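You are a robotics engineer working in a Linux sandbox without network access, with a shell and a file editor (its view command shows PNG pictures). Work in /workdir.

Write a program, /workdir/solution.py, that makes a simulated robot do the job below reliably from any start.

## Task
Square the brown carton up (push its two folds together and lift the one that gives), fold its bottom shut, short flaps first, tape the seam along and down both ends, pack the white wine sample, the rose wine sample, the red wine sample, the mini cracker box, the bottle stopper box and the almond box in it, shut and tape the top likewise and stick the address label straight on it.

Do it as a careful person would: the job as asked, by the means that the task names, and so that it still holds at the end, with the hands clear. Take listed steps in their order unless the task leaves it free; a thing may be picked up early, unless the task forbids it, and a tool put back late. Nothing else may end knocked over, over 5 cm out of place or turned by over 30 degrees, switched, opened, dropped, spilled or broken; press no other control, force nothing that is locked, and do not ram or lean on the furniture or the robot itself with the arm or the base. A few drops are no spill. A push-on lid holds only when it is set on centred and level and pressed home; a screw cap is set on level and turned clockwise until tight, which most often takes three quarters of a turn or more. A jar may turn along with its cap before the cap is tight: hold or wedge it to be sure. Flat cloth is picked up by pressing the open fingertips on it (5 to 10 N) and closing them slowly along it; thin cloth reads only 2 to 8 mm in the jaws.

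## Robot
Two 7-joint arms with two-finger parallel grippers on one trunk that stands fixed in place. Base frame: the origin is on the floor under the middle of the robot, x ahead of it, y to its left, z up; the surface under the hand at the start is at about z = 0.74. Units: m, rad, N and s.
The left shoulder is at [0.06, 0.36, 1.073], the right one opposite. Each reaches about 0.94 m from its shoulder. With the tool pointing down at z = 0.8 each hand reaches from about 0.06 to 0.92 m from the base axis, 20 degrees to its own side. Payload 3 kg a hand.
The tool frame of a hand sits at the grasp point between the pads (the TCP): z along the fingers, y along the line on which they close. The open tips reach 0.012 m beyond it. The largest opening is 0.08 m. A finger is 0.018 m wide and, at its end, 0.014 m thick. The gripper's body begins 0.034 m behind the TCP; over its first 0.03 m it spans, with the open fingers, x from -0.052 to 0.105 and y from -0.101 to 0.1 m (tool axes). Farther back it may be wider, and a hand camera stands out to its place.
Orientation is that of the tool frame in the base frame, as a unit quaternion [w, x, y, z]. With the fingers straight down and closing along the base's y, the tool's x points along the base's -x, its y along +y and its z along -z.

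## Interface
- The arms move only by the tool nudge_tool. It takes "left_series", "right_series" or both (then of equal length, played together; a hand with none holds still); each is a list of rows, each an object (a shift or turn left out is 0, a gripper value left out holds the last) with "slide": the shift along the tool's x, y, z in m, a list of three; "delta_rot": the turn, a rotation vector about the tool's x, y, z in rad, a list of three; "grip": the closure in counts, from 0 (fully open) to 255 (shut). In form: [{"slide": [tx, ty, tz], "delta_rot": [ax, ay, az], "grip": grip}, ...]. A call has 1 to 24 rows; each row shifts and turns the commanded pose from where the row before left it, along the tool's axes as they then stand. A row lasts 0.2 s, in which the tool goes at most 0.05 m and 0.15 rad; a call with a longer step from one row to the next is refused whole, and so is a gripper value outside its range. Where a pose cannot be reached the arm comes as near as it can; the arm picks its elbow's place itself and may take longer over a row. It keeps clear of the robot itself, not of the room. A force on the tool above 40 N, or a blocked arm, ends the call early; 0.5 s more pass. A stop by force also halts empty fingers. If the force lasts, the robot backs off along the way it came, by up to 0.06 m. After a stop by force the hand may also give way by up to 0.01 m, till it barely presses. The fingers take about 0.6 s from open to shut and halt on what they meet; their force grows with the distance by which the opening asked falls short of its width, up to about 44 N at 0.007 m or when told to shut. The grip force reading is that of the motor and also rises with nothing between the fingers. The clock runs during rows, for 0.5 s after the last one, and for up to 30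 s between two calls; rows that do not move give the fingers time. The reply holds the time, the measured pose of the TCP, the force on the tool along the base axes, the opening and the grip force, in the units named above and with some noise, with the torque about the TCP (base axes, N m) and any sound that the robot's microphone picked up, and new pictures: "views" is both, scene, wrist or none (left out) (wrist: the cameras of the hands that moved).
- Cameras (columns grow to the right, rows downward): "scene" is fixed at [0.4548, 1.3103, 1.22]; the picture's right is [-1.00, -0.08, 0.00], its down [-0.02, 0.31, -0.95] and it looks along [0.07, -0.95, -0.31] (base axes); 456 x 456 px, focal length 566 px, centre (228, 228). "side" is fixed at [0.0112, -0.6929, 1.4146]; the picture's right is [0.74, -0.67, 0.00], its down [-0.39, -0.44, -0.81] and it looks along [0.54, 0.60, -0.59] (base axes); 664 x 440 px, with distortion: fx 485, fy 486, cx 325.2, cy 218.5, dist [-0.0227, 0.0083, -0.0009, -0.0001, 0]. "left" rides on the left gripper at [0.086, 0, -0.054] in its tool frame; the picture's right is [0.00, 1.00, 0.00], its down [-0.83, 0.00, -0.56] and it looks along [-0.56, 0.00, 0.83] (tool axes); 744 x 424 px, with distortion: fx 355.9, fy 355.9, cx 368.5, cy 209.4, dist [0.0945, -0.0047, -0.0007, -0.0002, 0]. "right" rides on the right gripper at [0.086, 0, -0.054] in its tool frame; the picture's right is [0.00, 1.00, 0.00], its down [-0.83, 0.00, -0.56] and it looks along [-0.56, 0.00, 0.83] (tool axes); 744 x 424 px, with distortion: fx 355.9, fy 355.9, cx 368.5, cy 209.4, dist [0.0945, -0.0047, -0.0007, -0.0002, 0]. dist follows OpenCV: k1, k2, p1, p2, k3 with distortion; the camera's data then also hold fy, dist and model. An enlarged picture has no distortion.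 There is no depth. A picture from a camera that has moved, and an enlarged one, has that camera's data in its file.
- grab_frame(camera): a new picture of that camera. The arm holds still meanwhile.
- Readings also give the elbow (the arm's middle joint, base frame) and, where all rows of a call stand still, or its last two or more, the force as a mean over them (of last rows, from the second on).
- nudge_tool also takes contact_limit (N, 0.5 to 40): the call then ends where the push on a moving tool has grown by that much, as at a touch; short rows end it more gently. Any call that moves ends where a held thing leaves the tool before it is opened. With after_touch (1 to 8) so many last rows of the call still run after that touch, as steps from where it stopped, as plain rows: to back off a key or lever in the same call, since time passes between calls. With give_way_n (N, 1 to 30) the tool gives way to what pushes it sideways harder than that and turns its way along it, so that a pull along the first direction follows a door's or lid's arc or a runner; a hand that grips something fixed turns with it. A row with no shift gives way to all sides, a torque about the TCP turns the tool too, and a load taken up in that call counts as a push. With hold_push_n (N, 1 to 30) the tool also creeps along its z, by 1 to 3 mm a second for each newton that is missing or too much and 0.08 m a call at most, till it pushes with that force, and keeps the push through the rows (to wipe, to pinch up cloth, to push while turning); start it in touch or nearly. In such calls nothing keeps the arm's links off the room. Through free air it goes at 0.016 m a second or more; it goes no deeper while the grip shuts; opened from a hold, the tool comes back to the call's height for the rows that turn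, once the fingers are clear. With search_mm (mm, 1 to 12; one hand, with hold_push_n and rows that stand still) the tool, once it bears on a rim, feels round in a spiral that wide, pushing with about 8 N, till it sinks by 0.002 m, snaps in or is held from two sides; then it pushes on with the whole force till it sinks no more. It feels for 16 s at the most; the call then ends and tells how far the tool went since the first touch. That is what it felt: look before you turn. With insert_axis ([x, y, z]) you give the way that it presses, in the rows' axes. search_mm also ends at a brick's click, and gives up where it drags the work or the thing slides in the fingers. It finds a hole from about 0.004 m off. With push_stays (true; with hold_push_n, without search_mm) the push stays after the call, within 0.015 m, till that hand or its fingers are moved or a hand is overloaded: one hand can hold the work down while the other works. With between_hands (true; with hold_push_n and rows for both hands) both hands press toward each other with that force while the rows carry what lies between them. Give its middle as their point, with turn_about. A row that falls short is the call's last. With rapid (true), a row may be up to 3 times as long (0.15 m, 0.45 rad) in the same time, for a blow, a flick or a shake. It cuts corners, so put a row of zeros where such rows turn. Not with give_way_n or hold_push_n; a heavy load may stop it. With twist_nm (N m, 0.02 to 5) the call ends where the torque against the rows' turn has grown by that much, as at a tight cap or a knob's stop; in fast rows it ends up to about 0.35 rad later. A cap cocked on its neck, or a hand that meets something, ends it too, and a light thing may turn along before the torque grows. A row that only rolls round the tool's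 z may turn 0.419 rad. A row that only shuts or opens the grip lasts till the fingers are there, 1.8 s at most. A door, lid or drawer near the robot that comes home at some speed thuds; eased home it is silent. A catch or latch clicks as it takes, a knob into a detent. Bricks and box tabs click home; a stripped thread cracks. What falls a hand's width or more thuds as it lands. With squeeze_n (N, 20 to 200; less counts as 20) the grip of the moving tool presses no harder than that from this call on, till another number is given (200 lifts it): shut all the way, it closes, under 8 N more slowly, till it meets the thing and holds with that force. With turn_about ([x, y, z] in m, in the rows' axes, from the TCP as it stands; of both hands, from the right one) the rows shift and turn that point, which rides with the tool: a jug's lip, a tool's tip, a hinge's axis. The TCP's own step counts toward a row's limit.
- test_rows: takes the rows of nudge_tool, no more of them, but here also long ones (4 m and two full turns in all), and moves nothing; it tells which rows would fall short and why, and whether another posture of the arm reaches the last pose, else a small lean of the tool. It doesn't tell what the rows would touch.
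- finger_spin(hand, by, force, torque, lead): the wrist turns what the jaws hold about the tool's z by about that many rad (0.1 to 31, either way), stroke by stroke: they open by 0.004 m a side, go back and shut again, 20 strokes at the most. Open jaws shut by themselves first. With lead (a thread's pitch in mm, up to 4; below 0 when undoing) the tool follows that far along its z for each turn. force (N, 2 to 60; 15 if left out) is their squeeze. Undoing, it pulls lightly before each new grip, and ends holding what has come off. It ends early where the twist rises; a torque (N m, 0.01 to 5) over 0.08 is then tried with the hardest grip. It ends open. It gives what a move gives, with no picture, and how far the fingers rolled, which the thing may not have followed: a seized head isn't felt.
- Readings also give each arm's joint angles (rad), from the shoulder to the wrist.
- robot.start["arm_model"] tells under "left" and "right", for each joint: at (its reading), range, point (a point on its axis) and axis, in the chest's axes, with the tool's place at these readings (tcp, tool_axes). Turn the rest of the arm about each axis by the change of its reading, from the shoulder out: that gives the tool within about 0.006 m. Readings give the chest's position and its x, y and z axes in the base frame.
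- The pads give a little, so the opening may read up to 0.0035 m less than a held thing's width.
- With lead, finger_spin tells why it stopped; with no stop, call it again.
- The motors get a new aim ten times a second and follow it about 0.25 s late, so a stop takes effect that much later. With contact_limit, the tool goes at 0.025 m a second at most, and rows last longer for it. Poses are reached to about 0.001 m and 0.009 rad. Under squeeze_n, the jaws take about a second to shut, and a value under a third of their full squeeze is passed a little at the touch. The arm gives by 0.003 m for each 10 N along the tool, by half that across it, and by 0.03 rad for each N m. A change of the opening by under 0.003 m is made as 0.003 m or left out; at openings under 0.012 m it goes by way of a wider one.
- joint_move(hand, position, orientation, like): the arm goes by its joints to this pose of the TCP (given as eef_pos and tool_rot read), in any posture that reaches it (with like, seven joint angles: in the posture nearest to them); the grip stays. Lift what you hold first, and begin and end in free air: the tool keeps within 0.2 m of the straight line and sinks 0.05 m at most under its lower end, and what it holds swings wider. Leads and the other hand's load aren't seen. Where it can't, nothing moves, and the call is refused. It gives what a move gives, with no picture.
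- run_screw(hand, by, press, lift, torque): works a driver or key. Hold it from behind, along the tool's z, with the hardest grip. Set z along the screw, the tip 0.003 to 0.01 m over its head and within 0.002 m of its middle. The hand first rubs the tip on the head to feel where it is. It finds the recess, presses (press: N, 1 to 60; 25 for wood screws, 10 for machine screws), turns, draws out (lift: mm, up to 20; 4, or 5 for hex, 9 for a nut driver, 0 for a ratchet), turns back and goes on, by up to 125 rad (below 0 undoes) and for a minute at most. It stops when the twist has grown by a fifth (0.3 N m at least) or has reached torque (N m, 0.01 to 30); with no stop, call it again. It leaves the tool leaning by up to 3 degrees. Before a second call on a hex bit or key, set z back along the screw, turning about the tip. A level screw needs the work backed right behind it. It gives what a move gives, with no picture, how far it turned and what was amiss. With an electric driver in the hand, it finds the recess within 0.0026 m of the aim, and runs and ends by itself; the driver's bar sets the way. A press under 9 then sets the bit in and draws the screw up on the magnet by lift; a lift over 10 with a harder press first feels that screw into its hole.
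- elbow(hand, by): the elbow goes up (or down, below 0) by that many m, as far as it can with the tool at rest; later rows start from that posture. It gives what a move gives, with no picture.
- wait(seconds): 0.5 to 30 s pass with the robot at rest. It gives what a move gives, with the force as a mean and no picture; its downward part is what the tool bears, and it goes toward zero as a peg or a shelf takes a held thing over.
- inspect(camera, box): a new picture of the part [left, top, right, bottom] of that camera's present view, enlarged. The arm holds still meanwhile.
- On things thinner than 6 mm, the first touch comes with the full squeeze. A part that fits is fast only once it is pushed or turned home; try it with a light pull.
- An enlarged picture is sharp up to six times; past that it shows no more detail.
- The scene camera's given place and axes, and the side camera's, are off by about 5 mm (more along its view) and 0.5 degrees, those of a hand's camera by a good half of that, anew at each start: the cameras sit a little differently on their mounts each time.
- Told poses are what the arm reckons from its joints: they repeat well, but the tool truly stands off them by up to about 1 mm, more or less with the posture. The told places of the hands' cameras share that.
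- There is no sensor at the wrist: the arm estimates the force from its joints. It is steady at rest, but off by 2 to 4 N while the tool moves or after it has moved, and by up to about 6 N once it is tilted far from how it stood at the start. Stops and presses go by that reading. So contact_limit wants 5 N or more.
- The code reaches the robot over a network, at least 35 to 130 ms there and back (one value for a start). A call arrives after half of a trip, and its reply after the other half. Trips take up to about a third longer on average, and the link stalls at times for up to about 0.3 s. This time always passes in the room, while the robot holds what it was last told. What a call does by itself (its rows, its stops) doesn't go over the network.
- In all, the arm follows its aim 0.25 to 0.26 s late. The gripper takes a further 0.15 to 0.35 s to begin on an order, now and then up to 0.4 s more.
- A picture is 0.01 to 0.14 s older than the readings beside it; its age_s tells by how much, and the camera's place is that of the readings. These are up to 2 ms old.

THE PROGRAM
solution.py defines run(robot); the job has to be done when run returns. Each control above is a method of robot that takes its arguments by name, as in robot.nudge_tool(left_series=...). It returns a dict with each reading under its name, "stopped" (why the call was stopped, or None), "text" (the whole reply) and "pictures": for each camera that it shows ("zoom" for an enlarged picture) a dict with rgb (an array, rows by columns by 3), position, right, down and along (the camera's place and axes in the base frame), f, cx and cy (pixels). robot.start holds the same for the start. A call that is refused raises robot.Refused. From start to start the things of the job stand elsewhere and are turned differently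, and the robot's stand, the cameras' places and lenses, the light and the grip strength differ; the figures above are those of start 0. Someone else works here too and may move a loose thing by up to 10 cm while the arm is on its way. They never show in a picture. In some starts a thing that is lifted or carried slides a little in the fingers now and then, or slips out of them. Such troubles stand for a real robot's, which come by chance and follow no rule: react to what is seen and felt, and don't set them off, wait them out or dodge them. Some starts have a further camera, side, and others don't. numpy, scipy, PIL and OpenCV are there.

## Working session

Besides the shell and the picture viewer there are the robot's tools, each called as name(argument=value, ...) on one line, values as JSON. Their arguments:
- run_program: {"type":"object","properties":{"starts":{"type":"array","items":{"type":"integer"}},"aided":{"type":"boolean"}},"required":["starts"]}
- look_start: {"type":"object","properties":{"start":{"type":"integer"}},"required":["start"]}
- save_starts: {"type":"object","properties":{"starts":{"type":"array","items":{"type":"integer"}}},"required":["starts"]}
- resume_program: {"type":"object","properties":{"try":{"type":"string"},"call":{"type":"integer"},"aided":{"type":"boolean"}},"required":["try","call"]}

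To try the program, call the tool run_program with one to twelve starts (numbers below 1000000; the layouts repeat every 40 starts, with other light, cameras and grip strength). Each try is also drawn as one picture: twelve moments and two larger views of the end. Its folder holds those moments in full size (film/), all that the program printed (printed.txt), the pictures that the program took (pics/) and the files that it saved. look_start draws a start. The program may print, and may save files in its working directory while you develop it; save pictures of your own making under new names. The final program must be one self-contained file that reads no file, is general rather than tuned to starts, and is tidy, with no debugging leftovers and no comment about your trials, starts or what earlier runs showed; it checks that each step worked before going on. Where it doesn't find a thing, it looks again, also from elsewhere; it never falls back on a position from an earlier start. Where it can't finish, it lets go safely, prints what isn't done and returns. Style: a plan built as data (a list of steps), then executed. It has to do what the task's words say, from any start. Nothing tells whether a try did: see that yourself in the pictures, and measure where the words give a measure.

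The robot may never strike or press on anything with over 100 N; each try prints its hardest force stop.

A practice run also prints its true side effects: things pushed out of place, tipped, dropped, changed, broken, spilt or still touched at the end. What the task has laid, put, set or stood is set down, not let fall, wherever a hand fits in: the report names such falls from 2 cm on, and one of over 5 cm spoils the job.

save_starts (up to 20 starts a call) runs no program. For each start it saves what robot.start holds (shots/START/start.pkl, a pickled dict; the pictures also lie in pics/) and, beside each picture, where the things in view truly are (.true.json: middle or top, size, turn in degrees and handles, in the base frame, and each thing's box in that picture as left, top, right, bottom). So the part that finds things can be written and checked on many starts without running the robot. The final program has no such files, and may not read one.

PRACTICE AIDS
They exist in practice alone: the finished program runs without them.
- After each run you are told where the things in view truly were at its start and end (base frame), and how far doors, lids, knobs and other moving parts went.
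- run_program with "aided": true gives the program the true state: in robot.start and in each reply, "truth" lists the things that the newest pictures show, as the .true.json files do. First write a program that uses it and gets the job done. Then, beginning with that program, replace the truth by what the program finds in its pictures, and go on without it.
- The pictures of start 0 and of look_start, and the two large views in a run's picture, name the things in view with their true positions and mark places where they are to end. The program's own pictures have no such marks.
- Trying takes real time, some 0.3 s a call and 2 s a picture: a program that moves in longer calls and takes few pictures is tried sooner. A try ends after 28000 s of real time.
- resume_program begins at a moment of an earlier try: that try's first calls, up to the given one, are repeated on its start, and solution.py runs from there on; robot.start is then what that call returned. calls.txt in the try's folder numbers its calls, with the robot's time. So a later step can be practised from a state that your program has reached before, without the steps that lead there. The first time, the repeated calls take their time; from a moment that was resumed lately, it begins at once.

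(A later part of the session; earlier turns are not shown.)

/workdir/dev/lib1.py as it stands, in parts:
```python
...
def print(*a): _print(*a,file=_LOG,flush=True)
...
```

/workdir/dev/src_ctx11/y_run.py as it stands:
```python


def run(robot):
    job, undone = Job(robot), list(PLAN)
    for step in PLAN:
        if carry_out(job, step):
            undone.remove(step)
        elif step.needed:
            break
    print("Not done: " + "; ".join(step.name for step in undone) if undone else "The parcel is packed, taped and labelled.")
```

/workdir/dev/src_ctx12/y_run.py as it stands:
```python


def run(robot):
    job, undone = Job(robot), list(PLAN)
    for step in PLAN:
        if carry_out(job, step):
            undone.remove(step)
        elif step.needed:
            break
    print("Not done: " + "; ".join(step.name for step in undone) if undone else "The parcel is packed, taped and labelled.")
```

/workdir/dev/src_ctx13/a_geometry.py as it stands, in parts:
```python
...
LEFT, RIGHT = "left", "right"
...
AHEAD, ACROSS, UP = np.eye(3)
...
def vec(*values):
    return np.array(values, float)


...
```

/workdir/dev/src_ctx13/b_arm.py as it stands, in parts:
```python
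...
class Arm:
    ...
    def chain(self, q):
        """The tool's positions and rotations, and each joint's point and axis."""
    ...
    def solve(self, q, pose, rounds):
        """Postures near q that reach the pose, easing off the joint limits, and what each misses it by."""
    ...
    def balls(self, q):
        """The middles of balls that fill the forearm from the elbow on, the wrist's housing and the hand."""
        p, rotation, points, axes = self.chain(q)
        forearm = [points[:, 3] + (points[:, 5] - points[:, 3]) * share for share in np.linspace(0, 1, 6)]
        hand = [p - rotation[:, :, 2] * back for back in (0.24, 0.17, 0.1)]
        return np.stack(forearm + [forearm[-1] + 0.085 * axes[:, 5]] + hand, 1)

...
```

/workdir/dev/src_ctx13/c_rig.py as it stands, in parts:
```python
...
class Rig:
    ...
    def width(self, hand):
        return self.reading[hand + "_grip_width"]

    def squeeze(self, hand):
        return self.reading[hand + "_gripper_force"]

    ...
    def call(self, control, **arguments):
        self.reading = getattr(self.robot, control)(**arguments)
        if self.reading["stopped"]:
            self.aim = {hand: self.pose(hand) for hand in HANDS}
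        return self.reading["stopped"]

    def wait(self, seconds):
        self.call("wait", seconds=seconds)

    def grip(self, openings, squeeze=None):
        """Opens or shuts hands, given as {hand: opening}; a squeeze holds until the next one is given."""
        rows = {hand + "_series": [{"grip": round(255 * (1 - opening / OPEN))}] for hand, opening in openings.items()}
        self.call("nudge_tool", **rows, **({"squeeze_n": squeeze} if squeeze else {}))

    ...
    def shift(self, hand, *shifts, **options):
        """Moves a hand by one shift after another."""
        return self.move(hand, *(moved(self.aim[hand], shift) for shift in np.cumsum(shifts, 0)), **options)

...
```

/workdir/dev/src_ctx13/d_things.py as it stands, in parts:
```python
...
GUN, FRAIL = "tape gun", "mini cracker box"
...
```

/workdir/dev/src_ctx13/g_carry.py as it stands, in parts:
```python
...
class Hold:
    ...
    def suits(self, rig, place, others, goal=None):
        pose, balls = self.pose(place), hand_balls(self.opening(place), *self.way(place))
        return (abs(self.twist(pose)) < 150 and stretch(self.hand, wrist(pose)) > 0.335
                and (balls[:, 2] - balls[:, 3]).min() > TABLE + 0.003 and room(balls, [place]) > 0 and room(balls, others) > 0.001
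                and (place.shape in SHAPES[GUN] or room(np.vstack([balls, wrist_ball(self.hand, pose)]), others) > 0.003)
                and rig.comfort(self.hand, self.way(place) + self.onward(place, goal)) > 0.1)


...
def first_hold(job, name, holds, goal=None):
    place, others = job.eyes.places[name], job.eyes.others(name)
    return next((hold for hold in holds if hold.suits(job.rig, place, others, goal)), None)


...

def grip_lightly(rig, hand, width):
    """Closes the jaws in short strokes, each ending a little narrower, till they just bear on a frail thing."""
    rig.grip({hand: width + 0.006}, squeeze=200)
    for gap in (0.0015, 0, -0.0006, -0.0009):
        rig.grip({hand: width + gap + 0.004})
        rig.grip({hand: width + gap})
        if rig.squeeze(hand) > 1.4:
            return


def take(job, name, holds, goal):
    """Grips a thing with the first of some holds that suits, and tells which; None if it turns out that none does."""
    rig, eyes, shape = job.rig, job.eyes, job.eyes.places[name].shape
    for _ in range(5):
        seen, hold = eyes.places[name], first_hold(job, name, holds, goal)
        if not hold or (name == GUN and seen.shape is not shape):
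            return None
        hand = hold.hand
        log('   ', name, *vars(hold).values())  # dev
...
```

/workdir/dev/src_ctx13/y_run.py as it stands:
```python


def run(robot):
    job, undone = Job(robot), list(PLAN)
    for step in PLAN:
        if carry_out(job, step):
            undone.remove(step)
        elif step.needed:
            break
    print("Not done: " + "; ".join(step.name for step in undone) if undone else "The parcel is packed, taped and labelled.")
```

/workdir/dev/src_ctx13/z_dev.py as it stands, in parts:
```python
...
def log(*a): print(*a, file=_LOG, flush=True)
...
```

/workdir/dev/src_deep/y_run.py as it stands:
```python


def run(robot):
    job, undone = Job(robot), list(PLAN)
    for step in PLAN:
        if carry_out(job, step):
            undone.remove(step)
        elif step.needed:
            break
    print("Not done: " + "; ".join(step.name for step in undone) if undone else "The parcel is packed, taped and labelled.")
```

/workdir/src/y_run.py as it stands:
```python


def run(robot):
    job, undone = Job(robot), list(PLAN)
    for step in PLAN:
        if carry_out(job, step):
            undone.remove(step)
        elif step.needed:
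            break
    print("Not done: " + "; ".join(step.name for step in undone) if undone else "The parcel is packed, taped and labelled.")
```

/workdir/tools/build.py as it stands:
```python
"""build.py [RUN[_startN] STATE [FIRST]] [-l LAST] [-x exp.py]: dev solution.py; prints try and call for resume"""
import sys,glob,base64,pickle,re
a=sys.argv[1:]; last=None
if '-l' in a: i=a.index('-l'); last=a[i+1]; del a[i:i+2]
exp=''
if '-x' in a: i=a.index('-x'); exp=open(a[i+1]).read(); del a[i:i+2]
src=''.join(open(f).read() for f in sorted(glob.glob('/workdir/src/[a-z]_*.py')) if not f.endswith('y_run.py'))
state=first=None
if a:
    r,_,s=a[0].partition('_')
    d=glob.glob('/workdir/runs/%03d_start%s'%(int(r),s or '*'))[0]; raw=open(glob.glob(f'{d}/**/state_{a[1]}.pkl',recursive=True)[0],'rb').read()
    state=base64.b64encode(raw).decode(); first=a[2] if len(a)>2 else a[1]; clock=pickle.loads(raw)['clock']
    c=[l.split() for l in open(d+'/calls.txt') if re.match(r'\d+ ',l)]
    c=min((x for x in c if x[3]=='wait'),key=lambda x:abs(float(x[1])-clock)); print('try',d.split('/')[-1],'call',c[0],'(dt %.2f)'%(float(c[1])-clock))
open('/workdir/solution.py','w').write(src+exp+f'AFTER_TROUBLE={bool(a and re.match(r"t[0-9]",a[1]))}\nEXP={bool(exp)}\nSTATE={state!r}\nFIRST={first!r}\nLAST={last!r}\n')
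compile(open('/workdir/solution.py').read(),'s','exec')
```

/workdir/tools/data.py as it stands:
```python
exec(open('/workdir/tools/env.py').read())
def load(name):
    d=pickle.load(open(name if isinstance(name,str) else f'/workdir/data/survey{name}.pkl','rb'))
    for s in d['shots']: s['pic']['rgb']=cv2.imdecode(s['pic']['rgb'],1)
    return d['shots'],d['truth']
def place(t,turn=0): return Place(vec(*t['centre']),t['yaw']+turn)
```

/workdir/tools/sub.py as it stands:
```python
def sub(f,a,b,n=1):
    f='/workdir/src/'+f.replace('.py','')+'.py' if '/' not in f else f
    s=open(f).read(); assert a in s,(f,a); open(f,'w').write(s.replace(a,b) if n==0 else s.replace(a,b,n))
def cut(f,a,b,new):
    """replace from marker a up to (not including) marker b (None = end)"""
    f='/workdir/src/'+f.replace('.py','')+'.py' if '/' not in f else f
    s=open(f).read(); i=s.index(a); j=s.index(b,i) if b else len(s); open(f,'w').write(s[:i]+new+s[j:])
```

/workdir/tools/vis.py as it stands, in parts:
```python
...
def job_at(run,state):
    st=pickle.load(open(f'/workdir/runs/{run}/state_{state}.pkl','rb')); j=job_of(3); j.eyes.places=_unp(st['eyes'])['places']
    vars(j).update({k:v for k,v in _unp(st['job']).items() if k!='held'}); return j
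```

resume_program(try="092_start25", call=421, aided=true)

```text
start 25: the program ran to its end; ended at 982 s after 122 calls; force stops 0; side effects: parcel crackers is still touched; picture: runs/094_start25/film.png
truly, at the start (base frame, m): brown carton middle [0.607, -0.066, 0.742], turned -97.0 degrees; white wine sample middle [0.54, 0.101, 0.758], turned -17.0 degrees; brown carton inside top [0.563, -0.061, 0.828], turned -97.0 degrees; rose wine sample middle [0.849, 0.259, 0.758], turned -9.0 degrees; red wine sample middle [0.805, -0.175, 0.758], turned 164.0 degrees; mini cracker box middle [0.688, 0.286, 0.757], turned -72.0 degrees; bottle stopper box middle [0.76, 0.26, 0.756], turned 82.0 degrees; almond box middle [0.839, 0.16, 0.755], turned -3.0 degrees; address label middle [0.576, -0.612, 0.815], turned -97.0 degrees; brown carton back wall middle [0.587, -0.235, 0.752], turned to 178.0 degrees (shut 90.0, open 0.0); brown carton back bottom flap middle [0.493, -0.224, 0.752], turned to 0.0 degrees (shut 90.0, open 0.0); brown carton right wall middle [0.582, -0.27, 0.745], turned to 2.0 degrees (shut 90.0, open 0.0); brown carton right bottom flap middle [0.493, -0.259, 0.745], turned to -0.0 degrees (shut 90.0, open 0.0); brown carton back top flap middle [0.68, -0.246, 0.752], turned to 0.0 degrees (shut 90.0, open 0.0); brown carton front bottom flap middle [0.514, -0.055, 0.742], turned to 0.0 degrees (shut 90.0, open 0.0); brown carton left wall middle [0.611, -0.032, 0.749], turned to 2.0 degrees (shut 90.0, open 0.0)
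truly, at the end (base frame, m): brown carton middle [0.598, 0.207, 0.792], turned -5.0 degrees; rose wine sample middle [0.505, 0.11, 0.765], turned -95.0 degrees; red wine sample middle [0.65, 0.097, 0.765], turned 85.0 degrees; mini cracker box middle [0.813, 0.425, 0.757], turned 0.0 degrees; bottle stopper box middle [0.715, 0.3, 0.756], turned 89.0 degrees; almond box middle [0.565, 0.449, 0.755], turned -1.0 degrees; address label middle [0.576, -0.612, 0.815], turned -97.0 degrees; brown carton back top flap middle [0.583, 0.035, 0.886], turned to 0.9 degrees (shut 90.0, open 0.0); brown carton front top flap middle [0.598, 0.208, 0.886], turned to -1.4 degrees (shut 90.0, open 0.0); brown carton right wall middle [0.712, 0.11, 0.792], turned to 89.9 degrees (shut 90.0, open 0.0); brown carton right bottom flap middle [0.669, 0.114, 0.745], turned to 89.7 degrees (shut 90.0, open 0.0); brown carton right top flap middle [0.712, 0.11, 0.882], turned to -0.0 degrees (shut 90.0, open 0.0); brown carton back wall middle [0.583, 0.034, 0.792], turned to 90.1 degrees (shut 90.0, open 0.0); brown carton left top flap middle [0.468, 0.131, 0.882], turned to -1.5 degrees (shut 90.0, open 0.0); brown carton back bottom flap middle [0.587, 0.077, 0.742], turned to 90.0 degrees (shut 90.0, open 0.0); brown carton left wall middle [0.469, 0.131, 0.792], turned to 89.9 degrees (shut 90.0, open 0.0)
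truly, parts that move: brown carton back wall turns from 90 (shut) to 0 (open) degrees: 178 at the start, 90.1 to 178 on the way, 90.1 at the end; brown carton back bottom flap turns from 90 (shut) to 0 (open) degrees: 0 at the start, 0 to 90 on the way, 90 at the end; brown carton right wall turns from 90 (shut) to 0 (open) degrees: 2 at the start, 2 to 89.9 on the way, 89.9 at the end; brown carton right bottom flap turns from 90 (shut) to 0 (open) degrees: -0 at the start, -0 to 89.7 on the way, 89.7 at the end; brown carton back top flap turns from 90 (shut) to 0 (open) degrees: 0 at the start, 0 to 0.9 on the way, 0.9 at the end; brown carton front bottom flap turns from 90 (shut) to 0 (open) degrees: 0 at the start, 0 to 0 on the way, 0 at the end; brown carton left wall turns from 90 (shut) to 0 (open) degrees: 2 at the start, 2 to 89.9 on the way, 89.9 at the end; brown carton front top flap turns from 90 (shut) to 0 (open) degrees: -1.4 at the start, -1.4 to -1.4 on the way, -1.4 at the end
```

```bash
cd /workdir; grep EXP runs/094*/log.txt
```

```text
EXP open 48.9/0.0
EXP clock: 847.3 | left_eef_pos: [0.8202, 0.4243, 0.77] | left_tool_rot: [-0.002, 0.004, 1.0, 0.002] | left_contact_force: [0.1, -0.3, -1.1] | left_mean force: [0.14, -0.25, -1.02] | left_torque: [0.16, 0.07, 0.06] | left_grip_width: 0.0489 | left_gripper_force: 0.0 | left_joint angles: [-0.052, 1.101, -0.051, 1.115, 0.051, 0.93, -0.113] | left_elbow: [0.378, 0.381, 1.142] | right_eef_pos: [0.5661, -0.1489, 1.12] | right_tool_rot: [0.097, -0.669, 0.732, 0.089] | right_contact_force: [1.9, -1.3, 0.7] | right_mean force: [1.75, -1.26, 0.67] | right_torque: [0.06, 0.25, 0.0] | right_grip_width: 0.0798 | right_gripper_force: 0.0 | rig
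EXP air 117 43.29 42.9/0.1 42.9/0.1
EXP air 118 42.98 42.9/0.0 42.9/0.0
EXP air 119 42.67 42.9/0.1 42.9/0.1
EXP air 120 42.35 42.9/0.0 42.9/0.0
EXP air 121 42.04 41.7/0.1 41.7/0.1
EXP air 122 41.73 41.7/0.0 41.7/0.1
EXP air 123 41.41 41.7/0.0 41.7/0.1
EXP air 124 41.10 40.8/0.0 40.8/0.1
EXP air 125 40.78 40.8/0.0 40.8/0.1
EXP air 126 40.47 40.8/0.1 40.8/0.1
EXP air 127 40.16 39.9/0.1 39.9/0.0
EXP air 128 39.84 39.9/0.1 39.9/0.0
EXP box 118 42.9/0.0 42.9/0.0 42.9/0.0 42.9/0.1 42.9/0.1 up 42.9/0.1 [0.814, 0.425, 0.757] 0 42.9/0.2
EXP box 119 42.9/0.1 42.9/0.1 42.9/0.1 42.9/0.0 42.9/0.0 up 42.9/0.0 [0.814, 0.425, 0.757] 0 42.9/0.0
EXP box 120 42.9/0.1 42.9/0.0 42.9/0.0 42.9/0.1 42.9/0.1 up 42.9/0.0 [0.814, 0.425, 0.757] 0 42.9/0.1
EXP box 121 42.0/0.8 42.0/0.7 42.0/0.7 42.0/0.8 42.0/0.6 up 42.0/0.7 [0.813, 0.425, 0.769] 0 42.0/1.0
EXP box 121 42.0/0.1 42.0/0.6 42.0/0.3 42.0/0.3 42.0/0.4 up 42.0/0.3 [0.814, 0.425, 0.757] 0 42.0/0.3
EXP box 122 42.0/0.0 42.0/0.1 42.0/0.0 42.0/0.0 42.0/0.0 up 42.0/0.2 [0.814, 0.425, 0.757] 0 42.0/0.1
EXP box 122 42.0/0.0 42.0/0.0 42.0/0.0 42.0/0.1 42.0/0.1 up 42.0/0.0 [0.814, 0.425, 0.757] 0 42.0/0.0
EXP box 123 41.7/2.2 41.7/2.7 41.7/2.2 41.7/1.5 41.7/1.6 up 41.7/2.0 [0.813, 0.425, 0.769] 0 41.7/2.2
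EXP box 123 40.8/6.6 40.8/6.4 40.8/7.0 40.8/6.4 40.8/6.4 up 40.8/6.2 [0.813, 0.425, 0.769] 0 40.8/6.2
```

```bash
cd /workdir && cat > /tmp/x1.py <<'E'
def exp(job):
    rig=job.rig
    def st(): return '%.1f:%.1f/%.1f%s'%(rig.reading['clock']-846,1000*rig.width(LEFT),rig.squeeze(LEFT),' CRACK'*('crack\n' in rig.reading['text']+'\n'))
    out=[st()]
    for i in range(10): rig.call('grab_frame',camera='left'); out.append(st())
    for i in range(3): rig.wait(0.5); out.append(st())
    log('EXP',*out); out=[]
    for i in range(5): rig.shift(LEFT,0.001*UP); out.append(st())
    log('EXP',*out)
E
python3 tools/build.py 92_25 pack3 -x /tmp/x1.py
```

```text
try 092_start25 call 404 (dt 0.00)
```

resume_program(try="092_start25", call=421)

```text
start 25: the program ran to its end; ended at 846 s after 2 calls; force stops 0; side effects: none; picture: runs/095_start25/film.png
truly, at the start (base frame, m): brown carton middle [0.607, -0.066, 0.742], turned -97.0 degrees; white wine sample middle [0.54, 0.101, 0.758], turned -17.0 degrees; brown carton inside top [0.563, -0.061, 0.828], turned -97.0 degrees; rose wine sample middle [0.849, 0.259, 0.758], turned -9.0 degrees; red wine sample middle [0.805, -0.175, 0.758], turned 164.0 degrees; mini cracker box middle [0.688, 0.286, 0.757], turned -72.0 degrees; bottle stopper box middle [0.76, 0.26, 0.756], turned 82.0 degrees; almond box middle [0.839, 0.16, 0.755], turned -3.0 degrees; address label middle [0.576, -0.612, 0.815], turned -97.0 degrees; brown carton back wall middle [0.587, -0.235, 0.752], turned to 178.0 degrees (shut 90.0, open 0.0); brown carton back bottom flap middle [0.493, -0.224, 0.752], turned to 0.0 degrees (shut 90.0, open 0.0); brown carton right wall middle [0.582, -0.27, 0.745],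 turned to 2.0 degrees (shut 90.0, open 0.0); brown carton right bottom flap middle [0.493, -0.259, 0.745], turned to -0.0 degrees (shut 90.0, open 0.0); brown carton back top flap middle [0.68, -0.246, 0.752], turned to 0.0 degrees (shut 90.0, open 0.0); brown carton front bottom flap middle [0.514, -0.055, 0.742], turned to 0.0 degrees (shut 90.0, open 0.0); brown carton left wall middle [0.611, -0.032, 0.749], turned to 2.0 degrees (shut 90.0, open 0.0)
truly, at the end (base frame, m): brown carton middle [0.598, 0.207, 0.792], turned -5.0 degrees; rose wine sample middle [0.505, 0.11, 0.765], turned -95.0 degrees; red wine sample middle [0.65, 0.097, 0.765], turned 85.0 degrees; mini cracker box middle [0.814, 0.425, 0.757], turned 0.0 degrees; bottle stopper box middle [0.715, 0.3, 0.756], turned 89.0 degrees; almond box middle [0.565, 0.449, 0.755], turned -1.0 degrees; address label middle [0.576, -0.612, 0.815], turned -97.0 degrees; brown carton back top flap middle [0.583, 0.035, 0.886], turned to 0.9 degrees (shut 90.0, open 0.0); brown carton front top flap middle [0.598, 0.208, 0.886], turned to -1.4 degrees (shut 90.0, open 0.0); brown carton right wall middle [0.712, 0.11, 0.792], turned to 89.9 degrees (shut 90.0, open 0.0); brown carton right bottom flap middle [0.669, 0.114, 0.745], turned to 89.7 degrees (shut 90.0, open 0.0); brown carton right top flap middle [0.712, 0.11, 0.882], turned to -0.0 degrees (shut 90.0, open 0.0); brown carton back wall middle [0.583, 0.034, 0.792], turned to 90.1 degrees (shut 90.0, open 0.0); brown carton left top flap middle [0.468, 0.131, 0.882], turned to -1.5 degrees (shut 90.0, open 0.0); brown carton back bottom flap middle [0.587, 0.077, 0.742], turned to 90.0 degrees (shut 90.0, open 0.0); brown carton left wall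 middle [0.469, 0.131, 0.792], turned to 89.9 degrees (shut 90.0, open 0.0)
truly, parts that move: brown carton back wall turns from 90 (shut) to 0 (open) degrees: 178 at the start, 90.1 to 178 on the way, 90.1 at the end; brown carton back bottom flap turns from 90 (shut) to 0 (open) degrees: 0 at the start, 0 to 90 on the way, 90 at the end; brown carton right wall turns from 90 (shut) to 0 (open) degrees: 2 at the start, 2 to 89.9 on the way, 89.9 at the end; brown carton right bottom flap turns from 90 (shut) to 0 (open) degrees: -0 at the start, -0 to 89.7 on the way, 89.7 at the end; brown carton back top flap turns from 90 (shut) to 0 (open) degrees: 0 at the start, 0 to 0.9 on the way, 0.9 at the end; brown carton front bottom flap turns from 90 (shut) to 0 (open) degrees: 0 at the start, 0 to 0 on the way, 0 at the end; brown carton left wall turns from 90 (shut) to 0 (open) degrees: 2 at the start, 2 to 89.9 on the way, 89.9 at the end; brown carton front top flap turns from 90 (shut) to 0 (open) degrees: -1.4 at the start, -1.4 to -1.4 on the way, -1.4 at the end
```

```bash
cd /workdir; grep EXP runs/095*/log.txt
```

```text
(no output)
```

```bash
cd /workdir && tail -2 runs/095*/log.txt | cut -c1-200; cat > /tmp/x1.py <<'E'
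def exp(job):
    rig=job.rig
    def st(): return '%.1f/%.1f%s'%(1000*rig.width(LEFT),rig.squeeze(LEFT),' CRACK'*('crack\n' in rig.reading['text']+'\n'))
    out=[st()]
    for i in range(6): rig.wait(0.5); out.append(st())
    log('EXP',*out); out=[]
    for i in range(5): rig.shift(LEFT,0.001*UP); out.append(st())
    log('EXP',*out)
    def ask(c,n=0):
        rig.call('nudge_tool',left_series=[{'grip':c}]); out=['%.1f>'%(80*(1-c/255))+st()]
        for _ in range(n): rig.wait(0.7); out.append(st())
        return ','.join(out)
    ask(90); rig.shift(LEFT,0.04*UP)
    rng=np.random.default_rng(1)
    log('EXP air',*[ask(int(c)) for c in (100,121,105,121,108,121,110,121,109,121,104,123,108,123,110,123,111,123,112,123,124,125,126,127,128,129,130,129,128,127,126,125,124,123)])
E
python3 tools/build.py 92_25 pack3 -x /tmp/x1.py
```

```text
KeyError: 'left_contact_force'

try 092_start25 call 404 (dt 0.00)
```

resume_program(try="092_start25", call=421)

```text
start 25: the program ran to its end; ended at 895 s after 48 calls; force stops 0; side effects: none; picture: runs/096_start25/film.png
truly, at the start (base frame, m): brown carton middle [0.607, -0.066, 0.742], turned -97.0 degrees; white wine sample middle [0.54, 0.101, 0.758], turned -17.0 degrees; brown carton inside top [0.563, -0.061, 0.828], turned -97.0 degrees; rose wine sample middle [0.849, 0.259, 0.758], turned -9.0 degrees; red wine sample middle [0.805, -0.175, 0.758], turned 164.0 degrees; mini cracker box middle [0.688, 0.286, 0.757], turned -72.0 degrees; bottle stopper box middle [0.76, 0.26, 0.756], turned 82.0 degrees; almond box middle [0.839, 0.16, 0.755], turned -3.0 degrees; address label middle [0.576, -0.612, 0.815], turned -97.0 degrees; brown carton back wall middle [0.587, -0.235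, 0.752], turned to 178.0 degrees (shut 90.0, open 0.0); brown carton back bottom flap middle [0.493, -0.224, 0.752], turned to 0.0 degrees (shut 90.0, open 0.0); brown carton right wall middle [0.582, -0.27, 0.745], turned to 2.0 degrees (shut 90.0, open 0.0); brown carton right bottom flap middle [0.493, -0.259, 0.745], turned to -0.0 degrees (shut 90.0, open 0.0); brown carton back top flap middle [0.68, -0.246, 0.752], turned to 0.0 degrees (shut 90.0, open 0.0); brown carton front bottom flap middle [0.514, -0.055, 0.742], turned to 0.0 degrees (shut 90.0, open 0.0); brown carton left wall middle [0.611, -0.032, 0.749], turned to 2.0 degrees (shut 90.0, open 0.0)
truly, at the end (base frame, m): brown carton middle [0.598, 0.207, 0.792], turned -5.0 degrees; rose wine sample middle [0.505, 0.11, 0.765], turned -95.0 degrees; red wine sample middle [0.65, 0.097, 0.765], turned 85.0 degrees; mini cracker box middle [0.814, 0.425, 0.757], turned 0.0 degrees; bottle stopper box middle [0.715, 0.3, 0.756], turned 89.0 degrees; almond box middle [0.565, 0.449, 0.755], turned -1.0 degrees; address label middle [0.576, -0.612, 0.815], turned -97.0 degrees; brown carton back top flap middle [0.583, 0.035, 0.886], turned to 0.9 degrees (shut 90.0, open 0.0); brown carton front top flap middle [0.598, 0.208, 0.886], turned to -1.4 degrees (shut 90.0, open 0.0); brown carton right wall middle [0.712, 0.11, 0.792], turned to 89.9 degrees (shut 90.0, open 0.0); brown carton right top flap middle [0.712, 0.11, 0.882], turned to -0.0 degrees (shut 90.0, open 0.0); brown carton right bottom flap middle [0.669, 0.114, 0.745], turned to 89.7 degrees (shut 90.0, open 0.0); brown carton back wall middle [0.583, 0.034, 0.792], turned to 90.1 degrees (shut 90.0, open 0.0); brown carton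 left top flap middle [0.468, 0.131, 0.882], turned to -1.5 degrees (shut 90.0, open 0.0); brown carton back bottom flap middle [0.587, 0.077, 0.742], turned to 90.0 degrees (shut 90.0, open 0.0); brown carton left wall middle [0.469, 0.131, 0.792], turned to 89.9 degrees (shut 90.0, open 0.0)
truly, parts that move: brown carton back wall turns from 90 (shut) to 0 (open) degrees: 178 at the start, 90.1 to 178 on the way, 90.1 at the end; brown carton back bottom flap turns from 90 (shut) to 0 (open) degrees: 0 at the start, 0 to 90 on the way, 90 at the end; brown carton right wall turns from 90 (shut) to 0 (open) degrees: 2 at the start, 2 to 89.9 on the way, 89.9 at the end; brown carton right bottom flap turns from 90 (shut) to 0 (open) degrees: -0 at the start, -0 to 89.7 on the way, 89.7 at the end; brown carton back top flap turns from 90 (shut) to 0 (open) degrees: 0 at the start, 0 to 0.9 on the way, 0.9 at the end; brown carton front bottom flap turns from 90 (shut) to 0 (open) degrees: 0 at the start, 0 to 0 on the way, 0 at the end; brown carton left wall turns from 90 (shut) to 0 (open) degrees: 2 at the start, 2 to 89.9 on the way, 89.9 at the end; brown carton front top flap turns from 90 (shut) to 0 (open) degrees: -1.4 at the start, -1.4 to -1.4 on the way, -1.4 at the end
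```

```bash
cd /workdir; grep EXP runs/096*/log.txt
```

```text
EXP 42.0/2.1 38.7/23.4 41.7/0.0 41.7/0.0 41.7/0.1 41.7/0.1 41.7/0.0
EXP 41.7/0.0 41.7/0.0 41.7/0.1 41.7/0.1 41.7/0.0
EXP air 48.6>48.9/0.1 42.0>41.7/0.0 47.1>46.8/0.1 42.0>41.7/0.2 46.1>45.9/0.1 42.0>41.7/0.0 45.5>45.9/0.0 42.0>41.7/0.0 45.8>45.9/0.0 42.0>41.7/0.1 47.4>47.7/0.0 41.4>41.7/0.1 46.1>45.9/0.2 41.4>41.7/0.1 45.5>45.9/0.1 41.4>41.7/0.1 45.2>44.7/0.1 41.4>41.7/0.0 44.9>44.7/0.1 41.4>41.7/0.0 41.1>41.7/0.0 40.8>41.7/0.1 40.5>41.7/0.2 40.2>41.7/0.1 39.8>41.7/0.1 39.5>38.7/0.0 39.2>38.7/0.1 39.5>38.7/0.0 39.8>38.7/0.1 40.2>38.7/0.0 40.5>38.7/0.1 40.8>41.7/0.0 41.1>41.7/0.1 41.4>41.7/0.0
```

```bash
cd /workdir && cat > /tmp/x1.py <<'E'
def exp(job):
    rig=job.rig
    def st(): return '%.1f/%.1f%s'%(1000*rig.width(LEFT),rig.squeeze(LEFT),' CRACK'*('heard' in rig.reading['text']))
    def ask(c,n=0,**k):
        rig.call('nudge_tool',left_series=[{'grip':c}],**k); out=['%.1f>'%(80*(1-c/255))+st()]
        for _ in range(n): rig.wait(0.5); out.append(st())
        return ','.join(out)
    ask(100)
    rng=np.random.default_rng(1)
    for i in range(16):
        if i==1: ask(0)
        if i>1: ask(int(rng.integers(10,40)),squeeze_n=20); ask(int(rng.integers(60,85)))
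        out=[ask(100,squeeze_n=200),ask(114)]; A=rig.width(LEFT)
        for c in range(118,124):
            s=ask(c)
            if rig.width(LEFT)<A-0.001: break
        for _ in range(3): rig.wait(0.5); s+=','+st()
        log('EXP',*out,s)
    ask(60)
E
python3 tools/build.py 92_25 pack3 -x /tmp/x1.py
```

```text
try 092_start25 call 404 (dt 0.00)
```

resume_program(try="092_start25", call=421)

```text
start 25: the program ran to its end; ended at 1036 s after 176 calls; force stops 0; side effects: none; picture: runs/097_start25/film.png
truly, at the start (base frame, m): brown carton middle [0.607, -0.066, 0.742], turned -97.0 degrees; white wine sample middle [0.54, 0.101, 0.758], turned -17.0 degrees; brown carton inside top [0.563, -0.061, 0.828], turned -97.0 degrees; rose wine sample middle [0.849, 0.259, 0.758], turned -9.0 degrees; red wine sample middle [0.805, -0.175, 0.758], turned 164.0 degrees; mini cracker box middle [0.688, 0.286, 0.757], turned -72.0 degrees; bottle stopper box middle [0.76, 0.26, 0.756], turned 82.0 degrees; almond box middle [0.839, 0.16, 0.755], turned -3.0 degrees; address label middle [0.576, -0.612, 0.815], turned -97.0 degrees; brown carton back wall middle [0.587, -0.235, 0.752], turned to 178.0 degrees (shut 90.0, open 0.0); brown carton back bottom flap middle [0.493, -0.224, 0.752], turned to 0.0 degrees (shut 90.0, open 0.0); brown carton right wall middle [0.582, -0.27, 0.745], turned to 2.0 degrees (shut 90.0, open 0.0); brown carton right bottom flap middle [0.493, -0.259, 0.745], turned to -0.0 degrees (shut 90.0, open 0.0); brown carton back top flap middle [0.68, -0.246, 0.752], turned to 0.0 degrees (shut 90.0, open 0.0); brown carton front bottom flap middle [0.514, -0.055, 0.742], turned to 0.0 degrees (shut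 90.0, open 0.0); brown carton left wall middle [0.611, -0.032, 0.749], turned to 2.0 degrees (shut 90.0, open 0.0)
truly, at the end (base frame, m): brown carton middle [0.598, 0.207, 0.792], turned -5.0 degrees; rose wine sample middle [0.505, 0.11, 0.765], turned -95.0 degrees; red wine sample middle [0.65, 0.097, 0.765], turned 85.0 degrees; mini cracker box middle [0.814, 0.425, 0.757], turned 0.0 degrees; bottle stopper box middle [0.715, 0.3, 0.756], turned 89.0 degrees; almond box middle [0.565, 0.449, 0.755], turned -1.0 degrees; address label middle [0.576, -0.612, 0.815], turned -97.0 degrees; brown carton back top flap middle [0.583, 0.035, 0.886], turned to 0.9 degrees (shut 90.0, open 0.0); brown carton front top flap middle [0.598, 0.208, 0.886], turned to -1.4 degrees (shut 90.0, open 0.0); brown carton right wall middle [0.712, 0.11, 0.792], turned to 89.9 degrees (shut 90.0, open 0.0); brown carton right bottom flap middle [0.669, 0.114, 0.745], turned to 89.7 degrees (shut 90.0, open 0.0); brown carton right top flap middle [0.712, 0.11, 0.882], turned to -0.0 degrees (shut 90.0, open 0.0); brown carton back wall middle [0.583, 0.034, 0.792], turned to 90.1 degrees (shut 90.0, open 0.0); brown carton left top flap middle [0.468, 0.131, 0.882], turned to -1.5 degrees (shut 90.0, open 0.0); brown carton back bottom flap middle [0.587, 0.077, 0.742], turned to 90.0 degrees (shut 90.0, open 0.0); brown carton left wall middle [0.469, 0.131, 0.792], turned to 89.9 degrees (shut 90.0, open 0.0)
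truly, parts that move: brown carton back wall turns from 90 (shut) to 0 (open) degrees: 178 at the start, 90.1 to 178 on the way, 90.1 at the end; brown carton back bottom flap turns from 90 (shut) to 0 (open) degrees: 0 at the start, 0 to 90 on the way, 90 at the end; brown carton right wall turns from 90 (shut) to 0 (open) degrees: 2 at the start, 2 to 89.9 on the way, 89.9 at the end; brown carton right bottom flap turns from 90 (shut) to 0 (open) degrees: -0 at the start, -0 to 89.7 on the way, 89.7 at the end; brown carton back top flap turns from 90 (shut) to 0 (open) degrees: 0 at the start, 0 to 0.9 on the way, 0.9 at the end; brown carton front bottom flap turns from 90 (shut) to 0 (open) degrees: 0 at the start, 0 to 0 on the way, 0 at the end; brown carton left wall turns from 90 (shut) to 0 (open) degrees: 2 at the start, 2 to 89.9 on the way, 89.9 at the end; brown carton front top flap turns from 90 (shut) to 0 (open) degrees: -1.4 at the start, -1.4 to -1.4 on the way, -1.4 at the end
```

```bash
cd /workdir; grep EXP runs/097*/log.txt
```

```text
EXP 48.6>48.9/0.0 44.2>43.8/0.0 41.7>41.4/2.2,41.4/2.6,41.4/2.6,41.4/2.0
EXP 48.6>48.9/0.0 44.2>44.1/0.0 41.7>41.4/1.8,41.7/2.4,41.7/1.1,41.7/2.1
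EXP 48.6>48.6/0.0 44.2>44.7/0.1 42.4>42.0/1.0,42.0/1.3,42.0/1.6,42.0/1.5
EXP 48.6>48.9/0.0 44.2>44.1/0.0 41.7>41.4/1.7,41.7/2.1,41.7/1.9,41.7/2.2
EXP 48.6>48.6/0.1 44.2>44.7/0.0 42.4>42.0/0.5,42.0/0.5,42.0/0.9,42.0/0.8
EXP 48.6>48.3/0.1 44.2>44.4/0.1 42.4>42.0/2.1,42.0/2.0,42.0/2.2,42.0/1.9
EXP 48.6>48.9/0.1 44.2>44.1/0.0 41.7>41.7/1.9,41.7/2.1,41.4/2.1,41.7/2.2
EXP 48.6>48.6/0.1 44.2>44.7/0.0 42.4>42.0/1.2,42.0/1.8,42.0/1.6,42.0/1.3
EXP 48.6>48.6/0.0 44.2>44.7/0.0 42.4>42.0/1.0,42.0/0.8,42.0/1.2,42.0/1.1
EXP 48.6>48.9/0.0 44.2>44.1/0.2 41.7>41.7/1.9,41.7/3.0,41.7/2.3,41.7/2.9
EXP 48.6>48.9/0.0 44.2>43.8/0.1 41.7>41.4/2.6,41.4/2.7,41.4/2.3,41.4/2.4
EXP 48.6>48.6/0.1 44.2>44.7/0.1 42.4>42.0/0.7,42.0/1.2,42.0/0.5,42.0/1.2
EXP 48.6>49.2/0.1 44.2>44.1/0.1 41.7>41.7/2.1,41.7/2.4,41.7/2.2,41.7/1.5
EXP 48.6>48.6/0.0 44.2>44.7/0.0 42.4>42.0/1.3,42.0/1.1,42.0/1.0,42.0/1.5
EXP 48.6>48.9/0.1 44.2>43.8/0.0 41.7>41.4/2.8,41.4/2.8,41.4/2.2,41.4/2.9
EXP 48.6>48.6/0.0 44.2>44.4/0.0 42.4>42.0/1.6,42.0/1.8,42.0/1.7,42.0/0.9
```

```bash
cd /workdir && sed -i 's/ask(114)\]/ask(117)]/; s/range(118,124)/range(121,127)/; s/range(16)/range(24)/; s/default_rng(1)/default_rng(2)/; s/for _ in range(3): rig.wait/for _ in range(2): rig.wait/' /tmp/x1.py; python3 tools/build.py 92_25 pack3 -x /tmp/x1.py
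```

```text
try 092_start25 call 404 (dt 0.00)
```

resume_program(try="092_start25", call=421)

```text
start 25: the program ran to its end; ended at 1105 s after 240 calls; force stops 0; side effects: none; picture: runs/098_start25/film.png
truly, at the start (base frame, m): brown carton middle [0.607, -0.066, 0.742], turned -97.0 degrees; white wine sample middle [0.54, 0.101, 0.758], turned -17.0 degrees; brown carton inside top [0.563, -0.061, 0.828], turned -97.0 degrees; rose wine sample middle [0.849, 0.259, 0.758], turned -9.0 degrees; red wine sample middle [0.805, -0.175, 0.758], turned 164.0 degrees; mini cracker box middle [0.688, 0.286, 0.757], turned -72.0 degrees; bottle stopper box middle [0.76, 0.26, 0.756], turned 82.0 degrees; almond box middle [0.839, 0.16, 0.755], turned -3.0 degrees; address label middle [0.576, -0.612, 0.815], turned -97.0 degrees; brown carton back wall middle [0.587, -0.235, 0.752], turned to 178.0 degrees (shut 90.0, open 0.0); brown carton back bottom flap middle [0.493, -0.224, 0.752], turned to 0.0 degrees (shut 90.0, open 0.0); brown carton right wall middle [0.582, -0.27, 0.745], turned to 2.0 degrees (shut 90.0, open 0.0); brown carton right bottom flap middle [0.493, -0.259, 0.745], turned to -0.0 degrees (shut 90.0, open 0.0); brown carton back top flap middle [0.68, -0.246, 0.752], turned to 0.0 degrees (shut 90.0, open 0.0); brown carton front bottom flap middle [0.514, -0.055, 0.742], turned to 0.0 degrees (shut 90.0, open 0.0); brown carton left wall middle [0.611, -0.032, 0.749], turned to 2.0 degrees (shut 90.0, open 0.0)
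truly, at the end (base frame, m): brown carton middle [0.598, 0.207, 0.792], turned -5.0 degrees; rose wine sample middle [0.505, 0.11, 0.765], turned -95.0 degrees; red wine sample middle [0.65, 0.097, 0.765], turned 85.0 degrees; mini cracker box middle [0.814, 0.425, 0.757], turned 0.0 degrees; bottle stopper box middle [0.715, 0.3, 0.756], turned 89.0 degrees; almond box middle [0.565, 0.449, 0.755], turned -1.0 degrees; address label middle [0.576, -0.612, 0.815], turned -97.0 degrees; brown carton back top flap middle [0.583, 0.035, 0.886], turned to 0.9 degrees (shut 90.0, open 0.0); brown carton front top flap middle [0.598, 0.208, 0.886], turned to -1.4 degrees (shut 90.0, open 0.0); brown carton right wall middle [0.712, 0.11, 0.792], turned to 89.9 degrees (shut 90.0, open 0.0); brown carton right bottom flap middle [0.669, 0.114, 0.745], turned to 89.7 degrees (shut 90.0, open 0.0); brown carton right top flap middle [0.712, 0.11, 0.882], turned to -0.0 degrees (shut 90.0, open 0.0); brown carton back wall middle [0.583, 0.034, 0.792], turned to 90.1 degrees (shut 90.0, open 0.0); brown carton left top flap middle [0.468, 0.131, 0.882], turned to -1.5 degrees (shut 90.0, open 0.0); brown carton back bottom flap middle [0.587, 0.077, 0.742], turned to 90.0 degrees (shut 90.0, open 0.0); brown carton left wall middle [0.469, 0.131, 0.792], turned to 89.9 degrees (shut 90.0, open 0.0)
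truly, parts that move: brown carton back wall turns from 90 (shut) to 0 (open) degrees: 178 at the start, 90.1 to 178 on the way, 90.1 at the end; brown carton back bottom flap turns from 90 (shut) to 0 (open) degrees: 0 at the start, 0 to 90 on the way, 90 at the end; brown carton right wall turns from 90 (shut) to 0 (open) degrees: 2 at the start, 2 to 89.9 on the way, 89.9 at the end; brown carton right bottom flap turns from 90 (shut) to 0 (open) degrees: -0 at the start, -0 to 89.7 on the way, 89.7 at the end; brown carton back top flap turns from 90 (shut) to 0 (open) degrees: 0 at the start, 0 to 0.9 on the way, 0.9 at the end; brown carton front bottom flap turns from 90 (shut) to 0 (open) degrees: 0 at the start, 0 to 0 on the way, 0 at the end; brown carton left wall turns from 90 (shut) to 0 (open) degrees: 2 at the start, 2 to 89.9 on the way, 89.9 at the end; brown carton front top flap turns from 90 (shut) to 0 (open) degrees: -1.4 at the start, -1.4 to -1.4 on the way, -1.4 at the end
```

```bash
cd /workdir; grep EXP runs/098*/log.txt | cut -d' ' -f3-
```

```text
43.3>42.9/0.0 40.8>41.1/4.3,41.1/4.7,41.1/4.7
43.3>42.9/0.0 40.8>41.1/3.6,41.1/3.8,41.1/4.4
43.3>43.2/0.1 40.8>41.1/3.3,41.1/3.6,41.1/3.9
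43.3>43.2/0.0 40.8>41.1/3.5,41.1/3.3,41.1/3.6
43.3>42.9/0.1 40.8>41.1/3.7,41.1/3.7,41.1/4.1
43.3>43.5/0.1 41.4>41.4/2.9,41.4/3.0,41.4/2.9
43.3>43.5/0.0 41.4>41.4/3.0,41.4/2.8,41.4/3.4
43.3>43.5/0.0 41.4>41.4/2.5,41.4/2.5,41.4/3.2
43.3>43.8/0.1 41.4>41.4/2.4,41.4/2.6,41.4/2.5
43.3>42.9/0.0 40.8>41.1/4.6,41.1/4.4,41.1/4.9
43.3>43.2/0.1 40.8>41.1/3.6,41.1/3.6,41.1/3.4
43.3>43.5/0.1 41.4>41.4/3.4,41.4/3.0,41.4/2.9
43.3>43.2/0.1 41.4>41.1/2.9,41.1/3.4,41.1/2.7
43.3>42.9/0.1 40.8>41.1/4.2,41.1/4.2,41.1/4.0
43.3>43.2/0.1 40.8>41.1/3.8,41.1/3.6,41.1/3.5
43.3>43.2/0.1 40.8>41.1/3.6,41.1/4.0,41.1/3.8
43.3>43.2/0.0 40.8>41.1/3.4,41.1/3.6,41.1/3.5
43.3>43.5/0.1 41.4>41.4/2.8,41.4/2.8,41.4/2.6
43.3>43.2/0.1 41.4>41.1/3.9,41.1/3.3,41.1/3.5
43.3>43.5/0.0 41.4>41.4/2.2,41.4/2.1,41.4/2.2
43.3>43.5/0.1 41.4>41.4/2.7,41.4/3.0,41.4/3.4
43.3>43.2/0.1 41.4>41.1/2.4,41.1/3.0,41.1/3.5
43.3>43.2/0.1 41.4>41.1/3.2,41.1/3.8,41.1/3.5
43.3>43.2/0.1 40.8>41.1/3.3,41.1/3.0,41.1/3.4
```

```bash
cd /workdir && cat > /tmp/e.py <<'E'
exec(open('tools/sub.py').read())
cut('g_carry','def grip_lightly','def take(','''def grip_lightly(rig, hand, width):
    """Closes the jaws till they just bear on a frail thing. Their last stroke is the shortest that they can make."""
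    for deeper in (0, 0.001):
        rig.grip({hand: width + 0.007}, squeeze=200)
        for gap in (0.0019, 0.0007, 0, -0.0006):
            if rig.width(hand) > width + 0.0005 - deeper / 2:
                rig.grip({hand: width + gap - deeper})
        if rig.squeeze(hand) > 1.4:
            return


''')
sub('g_carry','''    return next((hold for hold in holds if hold.suits(job.rig, place, others, goal)), None)''','''    return next((hold for hold in holds if not (name == FRAIL and hold.roll) and hold.suits(job.rig, place, others, goal)), None)''')
E
python3 /tmp/e.py; grep -n "^def take\|^def grip_l" src/g_carry.py
grep -B9 "TROUBLE.*forearm" runs/092_start23/log.txt | grep -v "find\|unmoved" | cut -c1-150; grep -B5 "TROUBLE" runs/092_start21/log.txt | cut -c1-170
```

```text
88:def grip_lightly(rig, hand, width):
99:def take(job, name, holds, goal):
    CMP almond box [0.7   0.351] 77 err [0 1] 0.4 
.804.8 l [0.7   0.352 0.797] e [-1  1  0] 0.00 F [ 0 -2  0] w0.064  
.807.0 l [0.7   0.351 0.767] e [0 0 0] 0.00 F [-1  0  0] w0.064  
.809.4 l [0.7   0.351 0.767] e [0 0 0] 0.00 F [-1 -1  1] w0.041  
.812.0 l [0.69  0.35  0.825] e [ 0  0 -1] 0.00 F [1 0 0] w0.041  
.813.8 l [0.69  0.35  0.787] e [0 0 0] 0.00 F [0 0 0] w0.041  
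 817.1 l [0.695 0.349 0.773] e [ 5 -1  9] 0.01 F [0 0 0] w0.041  row 12 (left hand): the arm was blocked (forearm on somethi
TROUBLE stopped in row 12 (left hand): the arm was blocked (forearm on something outside); the commanded pose is now t @pack:1999 clear_items:2234 <ge
--
    CMP almond box [0.7   0.351] 77 err [0 1] 0.4 
.846.8 l [0.7   0.351 0.796] e [ 0  0 -1] 0.01 F [ 0 -1  1] w0.064  
 848.9 l [0.702 0.35  0.772] e [2 0 5] 0.01 F [-1 -1  0] w0.064  
 851.3 l [0.702 0.35  0.773] e [2 0 6] 0.01 F [ 1 -2 10] w0.041  
.853.9 l [0.69  0.351 0.826] e [0 1 0] 0.01 F [ 1 -1 -1] w0.041  
.855.6 l [0.69  0.35  0.787] e [0 0 0] 0.00 F [ 1 -1 -1] w0.041  
 858.8 l [0.696 0.348 0.774] e [ 5 -2 10] 0.02 F [ 1 -1 -1] w0.041  row 12 (left hand): the arm was blocked (forearm on somethi
TROUBLE stopped in row 12 (left hand): the arm was blocked (forearm on something outside); the commanded pose is now t @pack:1999 clear_items:2234 <ge
  COMFORT left -0.34
 254.0 l [0.77  0.255 1.122] jm [-0.44  0.78  1.02  1.1  -0.64  1.57 -1.33] 
.255.7 l [0.792 0.098 0.993] e [ 0 -1  0] 0.01 F [-1  1  3] w0.080  
 260.4 l [0.716 0.113 0.925] e [-4  1 15] 0.01 F [0 0 6] w0.080  
 260.4 r [0.487 0.156 0.93 ] e [ 1  0 20] 0.01 F [-3  0  4] w0.079  
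TROUBLE the right hand fell short by 0.020 m and 0.01 rad @fold_flaps:1608 fold_three_flaps:1579 fold_short_flaps:1550 sweep:1541 follow:301
```

```bash
cd /workdir && awk '/== pack5/,/== fold2/' runs/092_start23/log.txt | grep -v "^\." | cut -c1-130 | head -30; cat > /tmp/w.py <<'E'
exec(open('/workdir/tools/vis.py').read())
import glob
j=job_at('092_start23','pack5')
for n,p in j.eyes.places.items(): print(n,p.middle.round(3),round(p.yaw))
for run,st,pat,p in (('092_start23','pack5','pack5_l',(0.695,0.349,0.773)),('090_start16','pack4','pack4_l',(0.545,0.344,0.786))):
  for f in sorted(glob.glob(f'/workdir/runs/{run}/view*_{pat}.pkl'))[1:2]:
    s=pickle.load(open(f,'rb')); r=s['reading']; q=np.array(r['left_joint angles']); A=j.rig.arms[LEFT]; R=A.chain(q[None])[1][0]
    q,m=A.solve(q[None],(vec(*p),R),8); print(q.round(2)); print(A.balls(q)[0][[0,3,5,6]].round(3))
E
python3 /tmp/w.py
```

```text
== pack5 794 14:28
    awkward ['almond box']
    almond box left 1 0 0 0 0.011
 799.9 l [0.701 0.35  1.06 ] jm [-0.09  0.29  0.12  1.71 -0.03  1.14 -1.76] 
    CMP almond box [0.7   0.351] 77 err [0 1] 0.4 
 817.1 l [0.695 0.349 0.773] e [ 5 -1  9] 0.01 F [0 0 0] w0.041  row 12 (left hand): the arm was blocked (forearm on somethi
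TROUBLE stopped in row 12 (left hand): the arm was blocked (forearm on something outside); the commanded pose is now t @pack:1999 
 821.6 r [ 0.42 -0.46  1.14] jm [-0.26 -0.59 -0.01  2.46 -0.01  1.27 -0.26] 
 829.4 l [0.7   0.351 0.767] e [0 0 3] 0.00 F [ 0 -1  0] w0.041  row 12 (left hand): the force on the tool changed by as muc
    CMP almond box [0.7  0.35] 77 err [0 0] 0.5 
 835.9 l [0.419 0.46  1.141] jm [-0.25 -0.59 -0.02  2.46 -0.01  1.27 -0.26] 
 838.2 r [ 0.524 -0.097  1.12 ] jm [ 0.3  -0.14  0.14  2.14  0.3   1.04 -1.24] 
    awkward ['almond box']
    almond box left 1 0 0 0 0.011
 842.4 l [0.7   0.351 1.061] jm [ 0.01  0.29  0.    1.71  0.    1.15 -1.77] 
    CMP almond box [0.7   0.351] 77 err [0 1] 0.4 
 848.9 l [0.702 0.35  0.772] e [2 0 5] 0.01 F [-1 -1  0] w0.064  
 851.3 l [0.702 0.35  0.773] e [2 0 6] 0.01 F [ 1 -2 10] w0.041  
 858.8 l [0.696 0.348 0.774] e [ 5 -2 10] 0.02 F [ 1 -1 -1] w0.041  row 12 (left hand): the arm was blocked (forearm on somethi
TROUBLE stopped in row 12 (left hand): the arm was blocked (forearm on something outside); the commanded pose is now t @pack:1999 
 863.2 r [ 0.42  -0.461  1.14 ] jm [-0.25 -0.58 -0.02  2.45 -0.01  1.27 -0.27] 
 870.3 l [0.701 0.351 0.773] e [1 0 9] 0.00 F [ 0 -1  0] w0.041  row 11 (left hand): the force on the tool changed by as muc
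    CMP almond box [0.699 0.353] 78 err [-1  1] 0.6 
 877.0 l [0.419 0.46  1.14 ] jm [-0.26 -0.59 -0.01  2.46 -0.01  1.27 -0.26] 
 879.1 r [ 0.524 -0.097  1.12 ] jm [ 0.3  -0.14  0.14  2.14  0.29  1.04 -1.24] 
    almond box left 1 0.005 0 0 0.011
 882.8 l [0.699 0.348 1.06 ] jm [-0.04  0.29  0.06  1.72 -0.02  1.14 -1.76] 
    CMP almond box [0.7   0.353] 77 err [0 1] 0.4 
 889.3 l [0.701 0.346 0.772] e [ 1 -1  5] 0.01 F [ 0 -2 -1] w0.064  
 891.4 l [0.7   0.347 0.772] e [ 1 -1  5] 0.01 F [ 2 -3  6] w0.041  
table [0.714 0.069 0.74 ] 9
carton [0.53  0.172 0.843] -1
tape gun [ 0.643 -0.224  0.74 ] 2
leaflet [0.859 0.121 0.74 ] 6
label [ 0.564 -0.433  0.74 ] 29
almond box [0.701 0.35  0.74 ] 77
[[-0.07  0.72  0.09  1.86 -0.11  0.57 -1.71]]
[[0.329 0.372 1.257]
 [0.496 0.363 1.091]
 [0.607 0.357 0.98 ]
 [0.614 0.441 0.98 ]]
[[-0.01  0.4   0.03  2.42 -0.03  0.32 -1.41]]
[[0.259 0.358 1.332]
 [0.378 0.353 1.129]
 [0.457 0.349 0.993]
 [0.462 0.434 0.993]]
```

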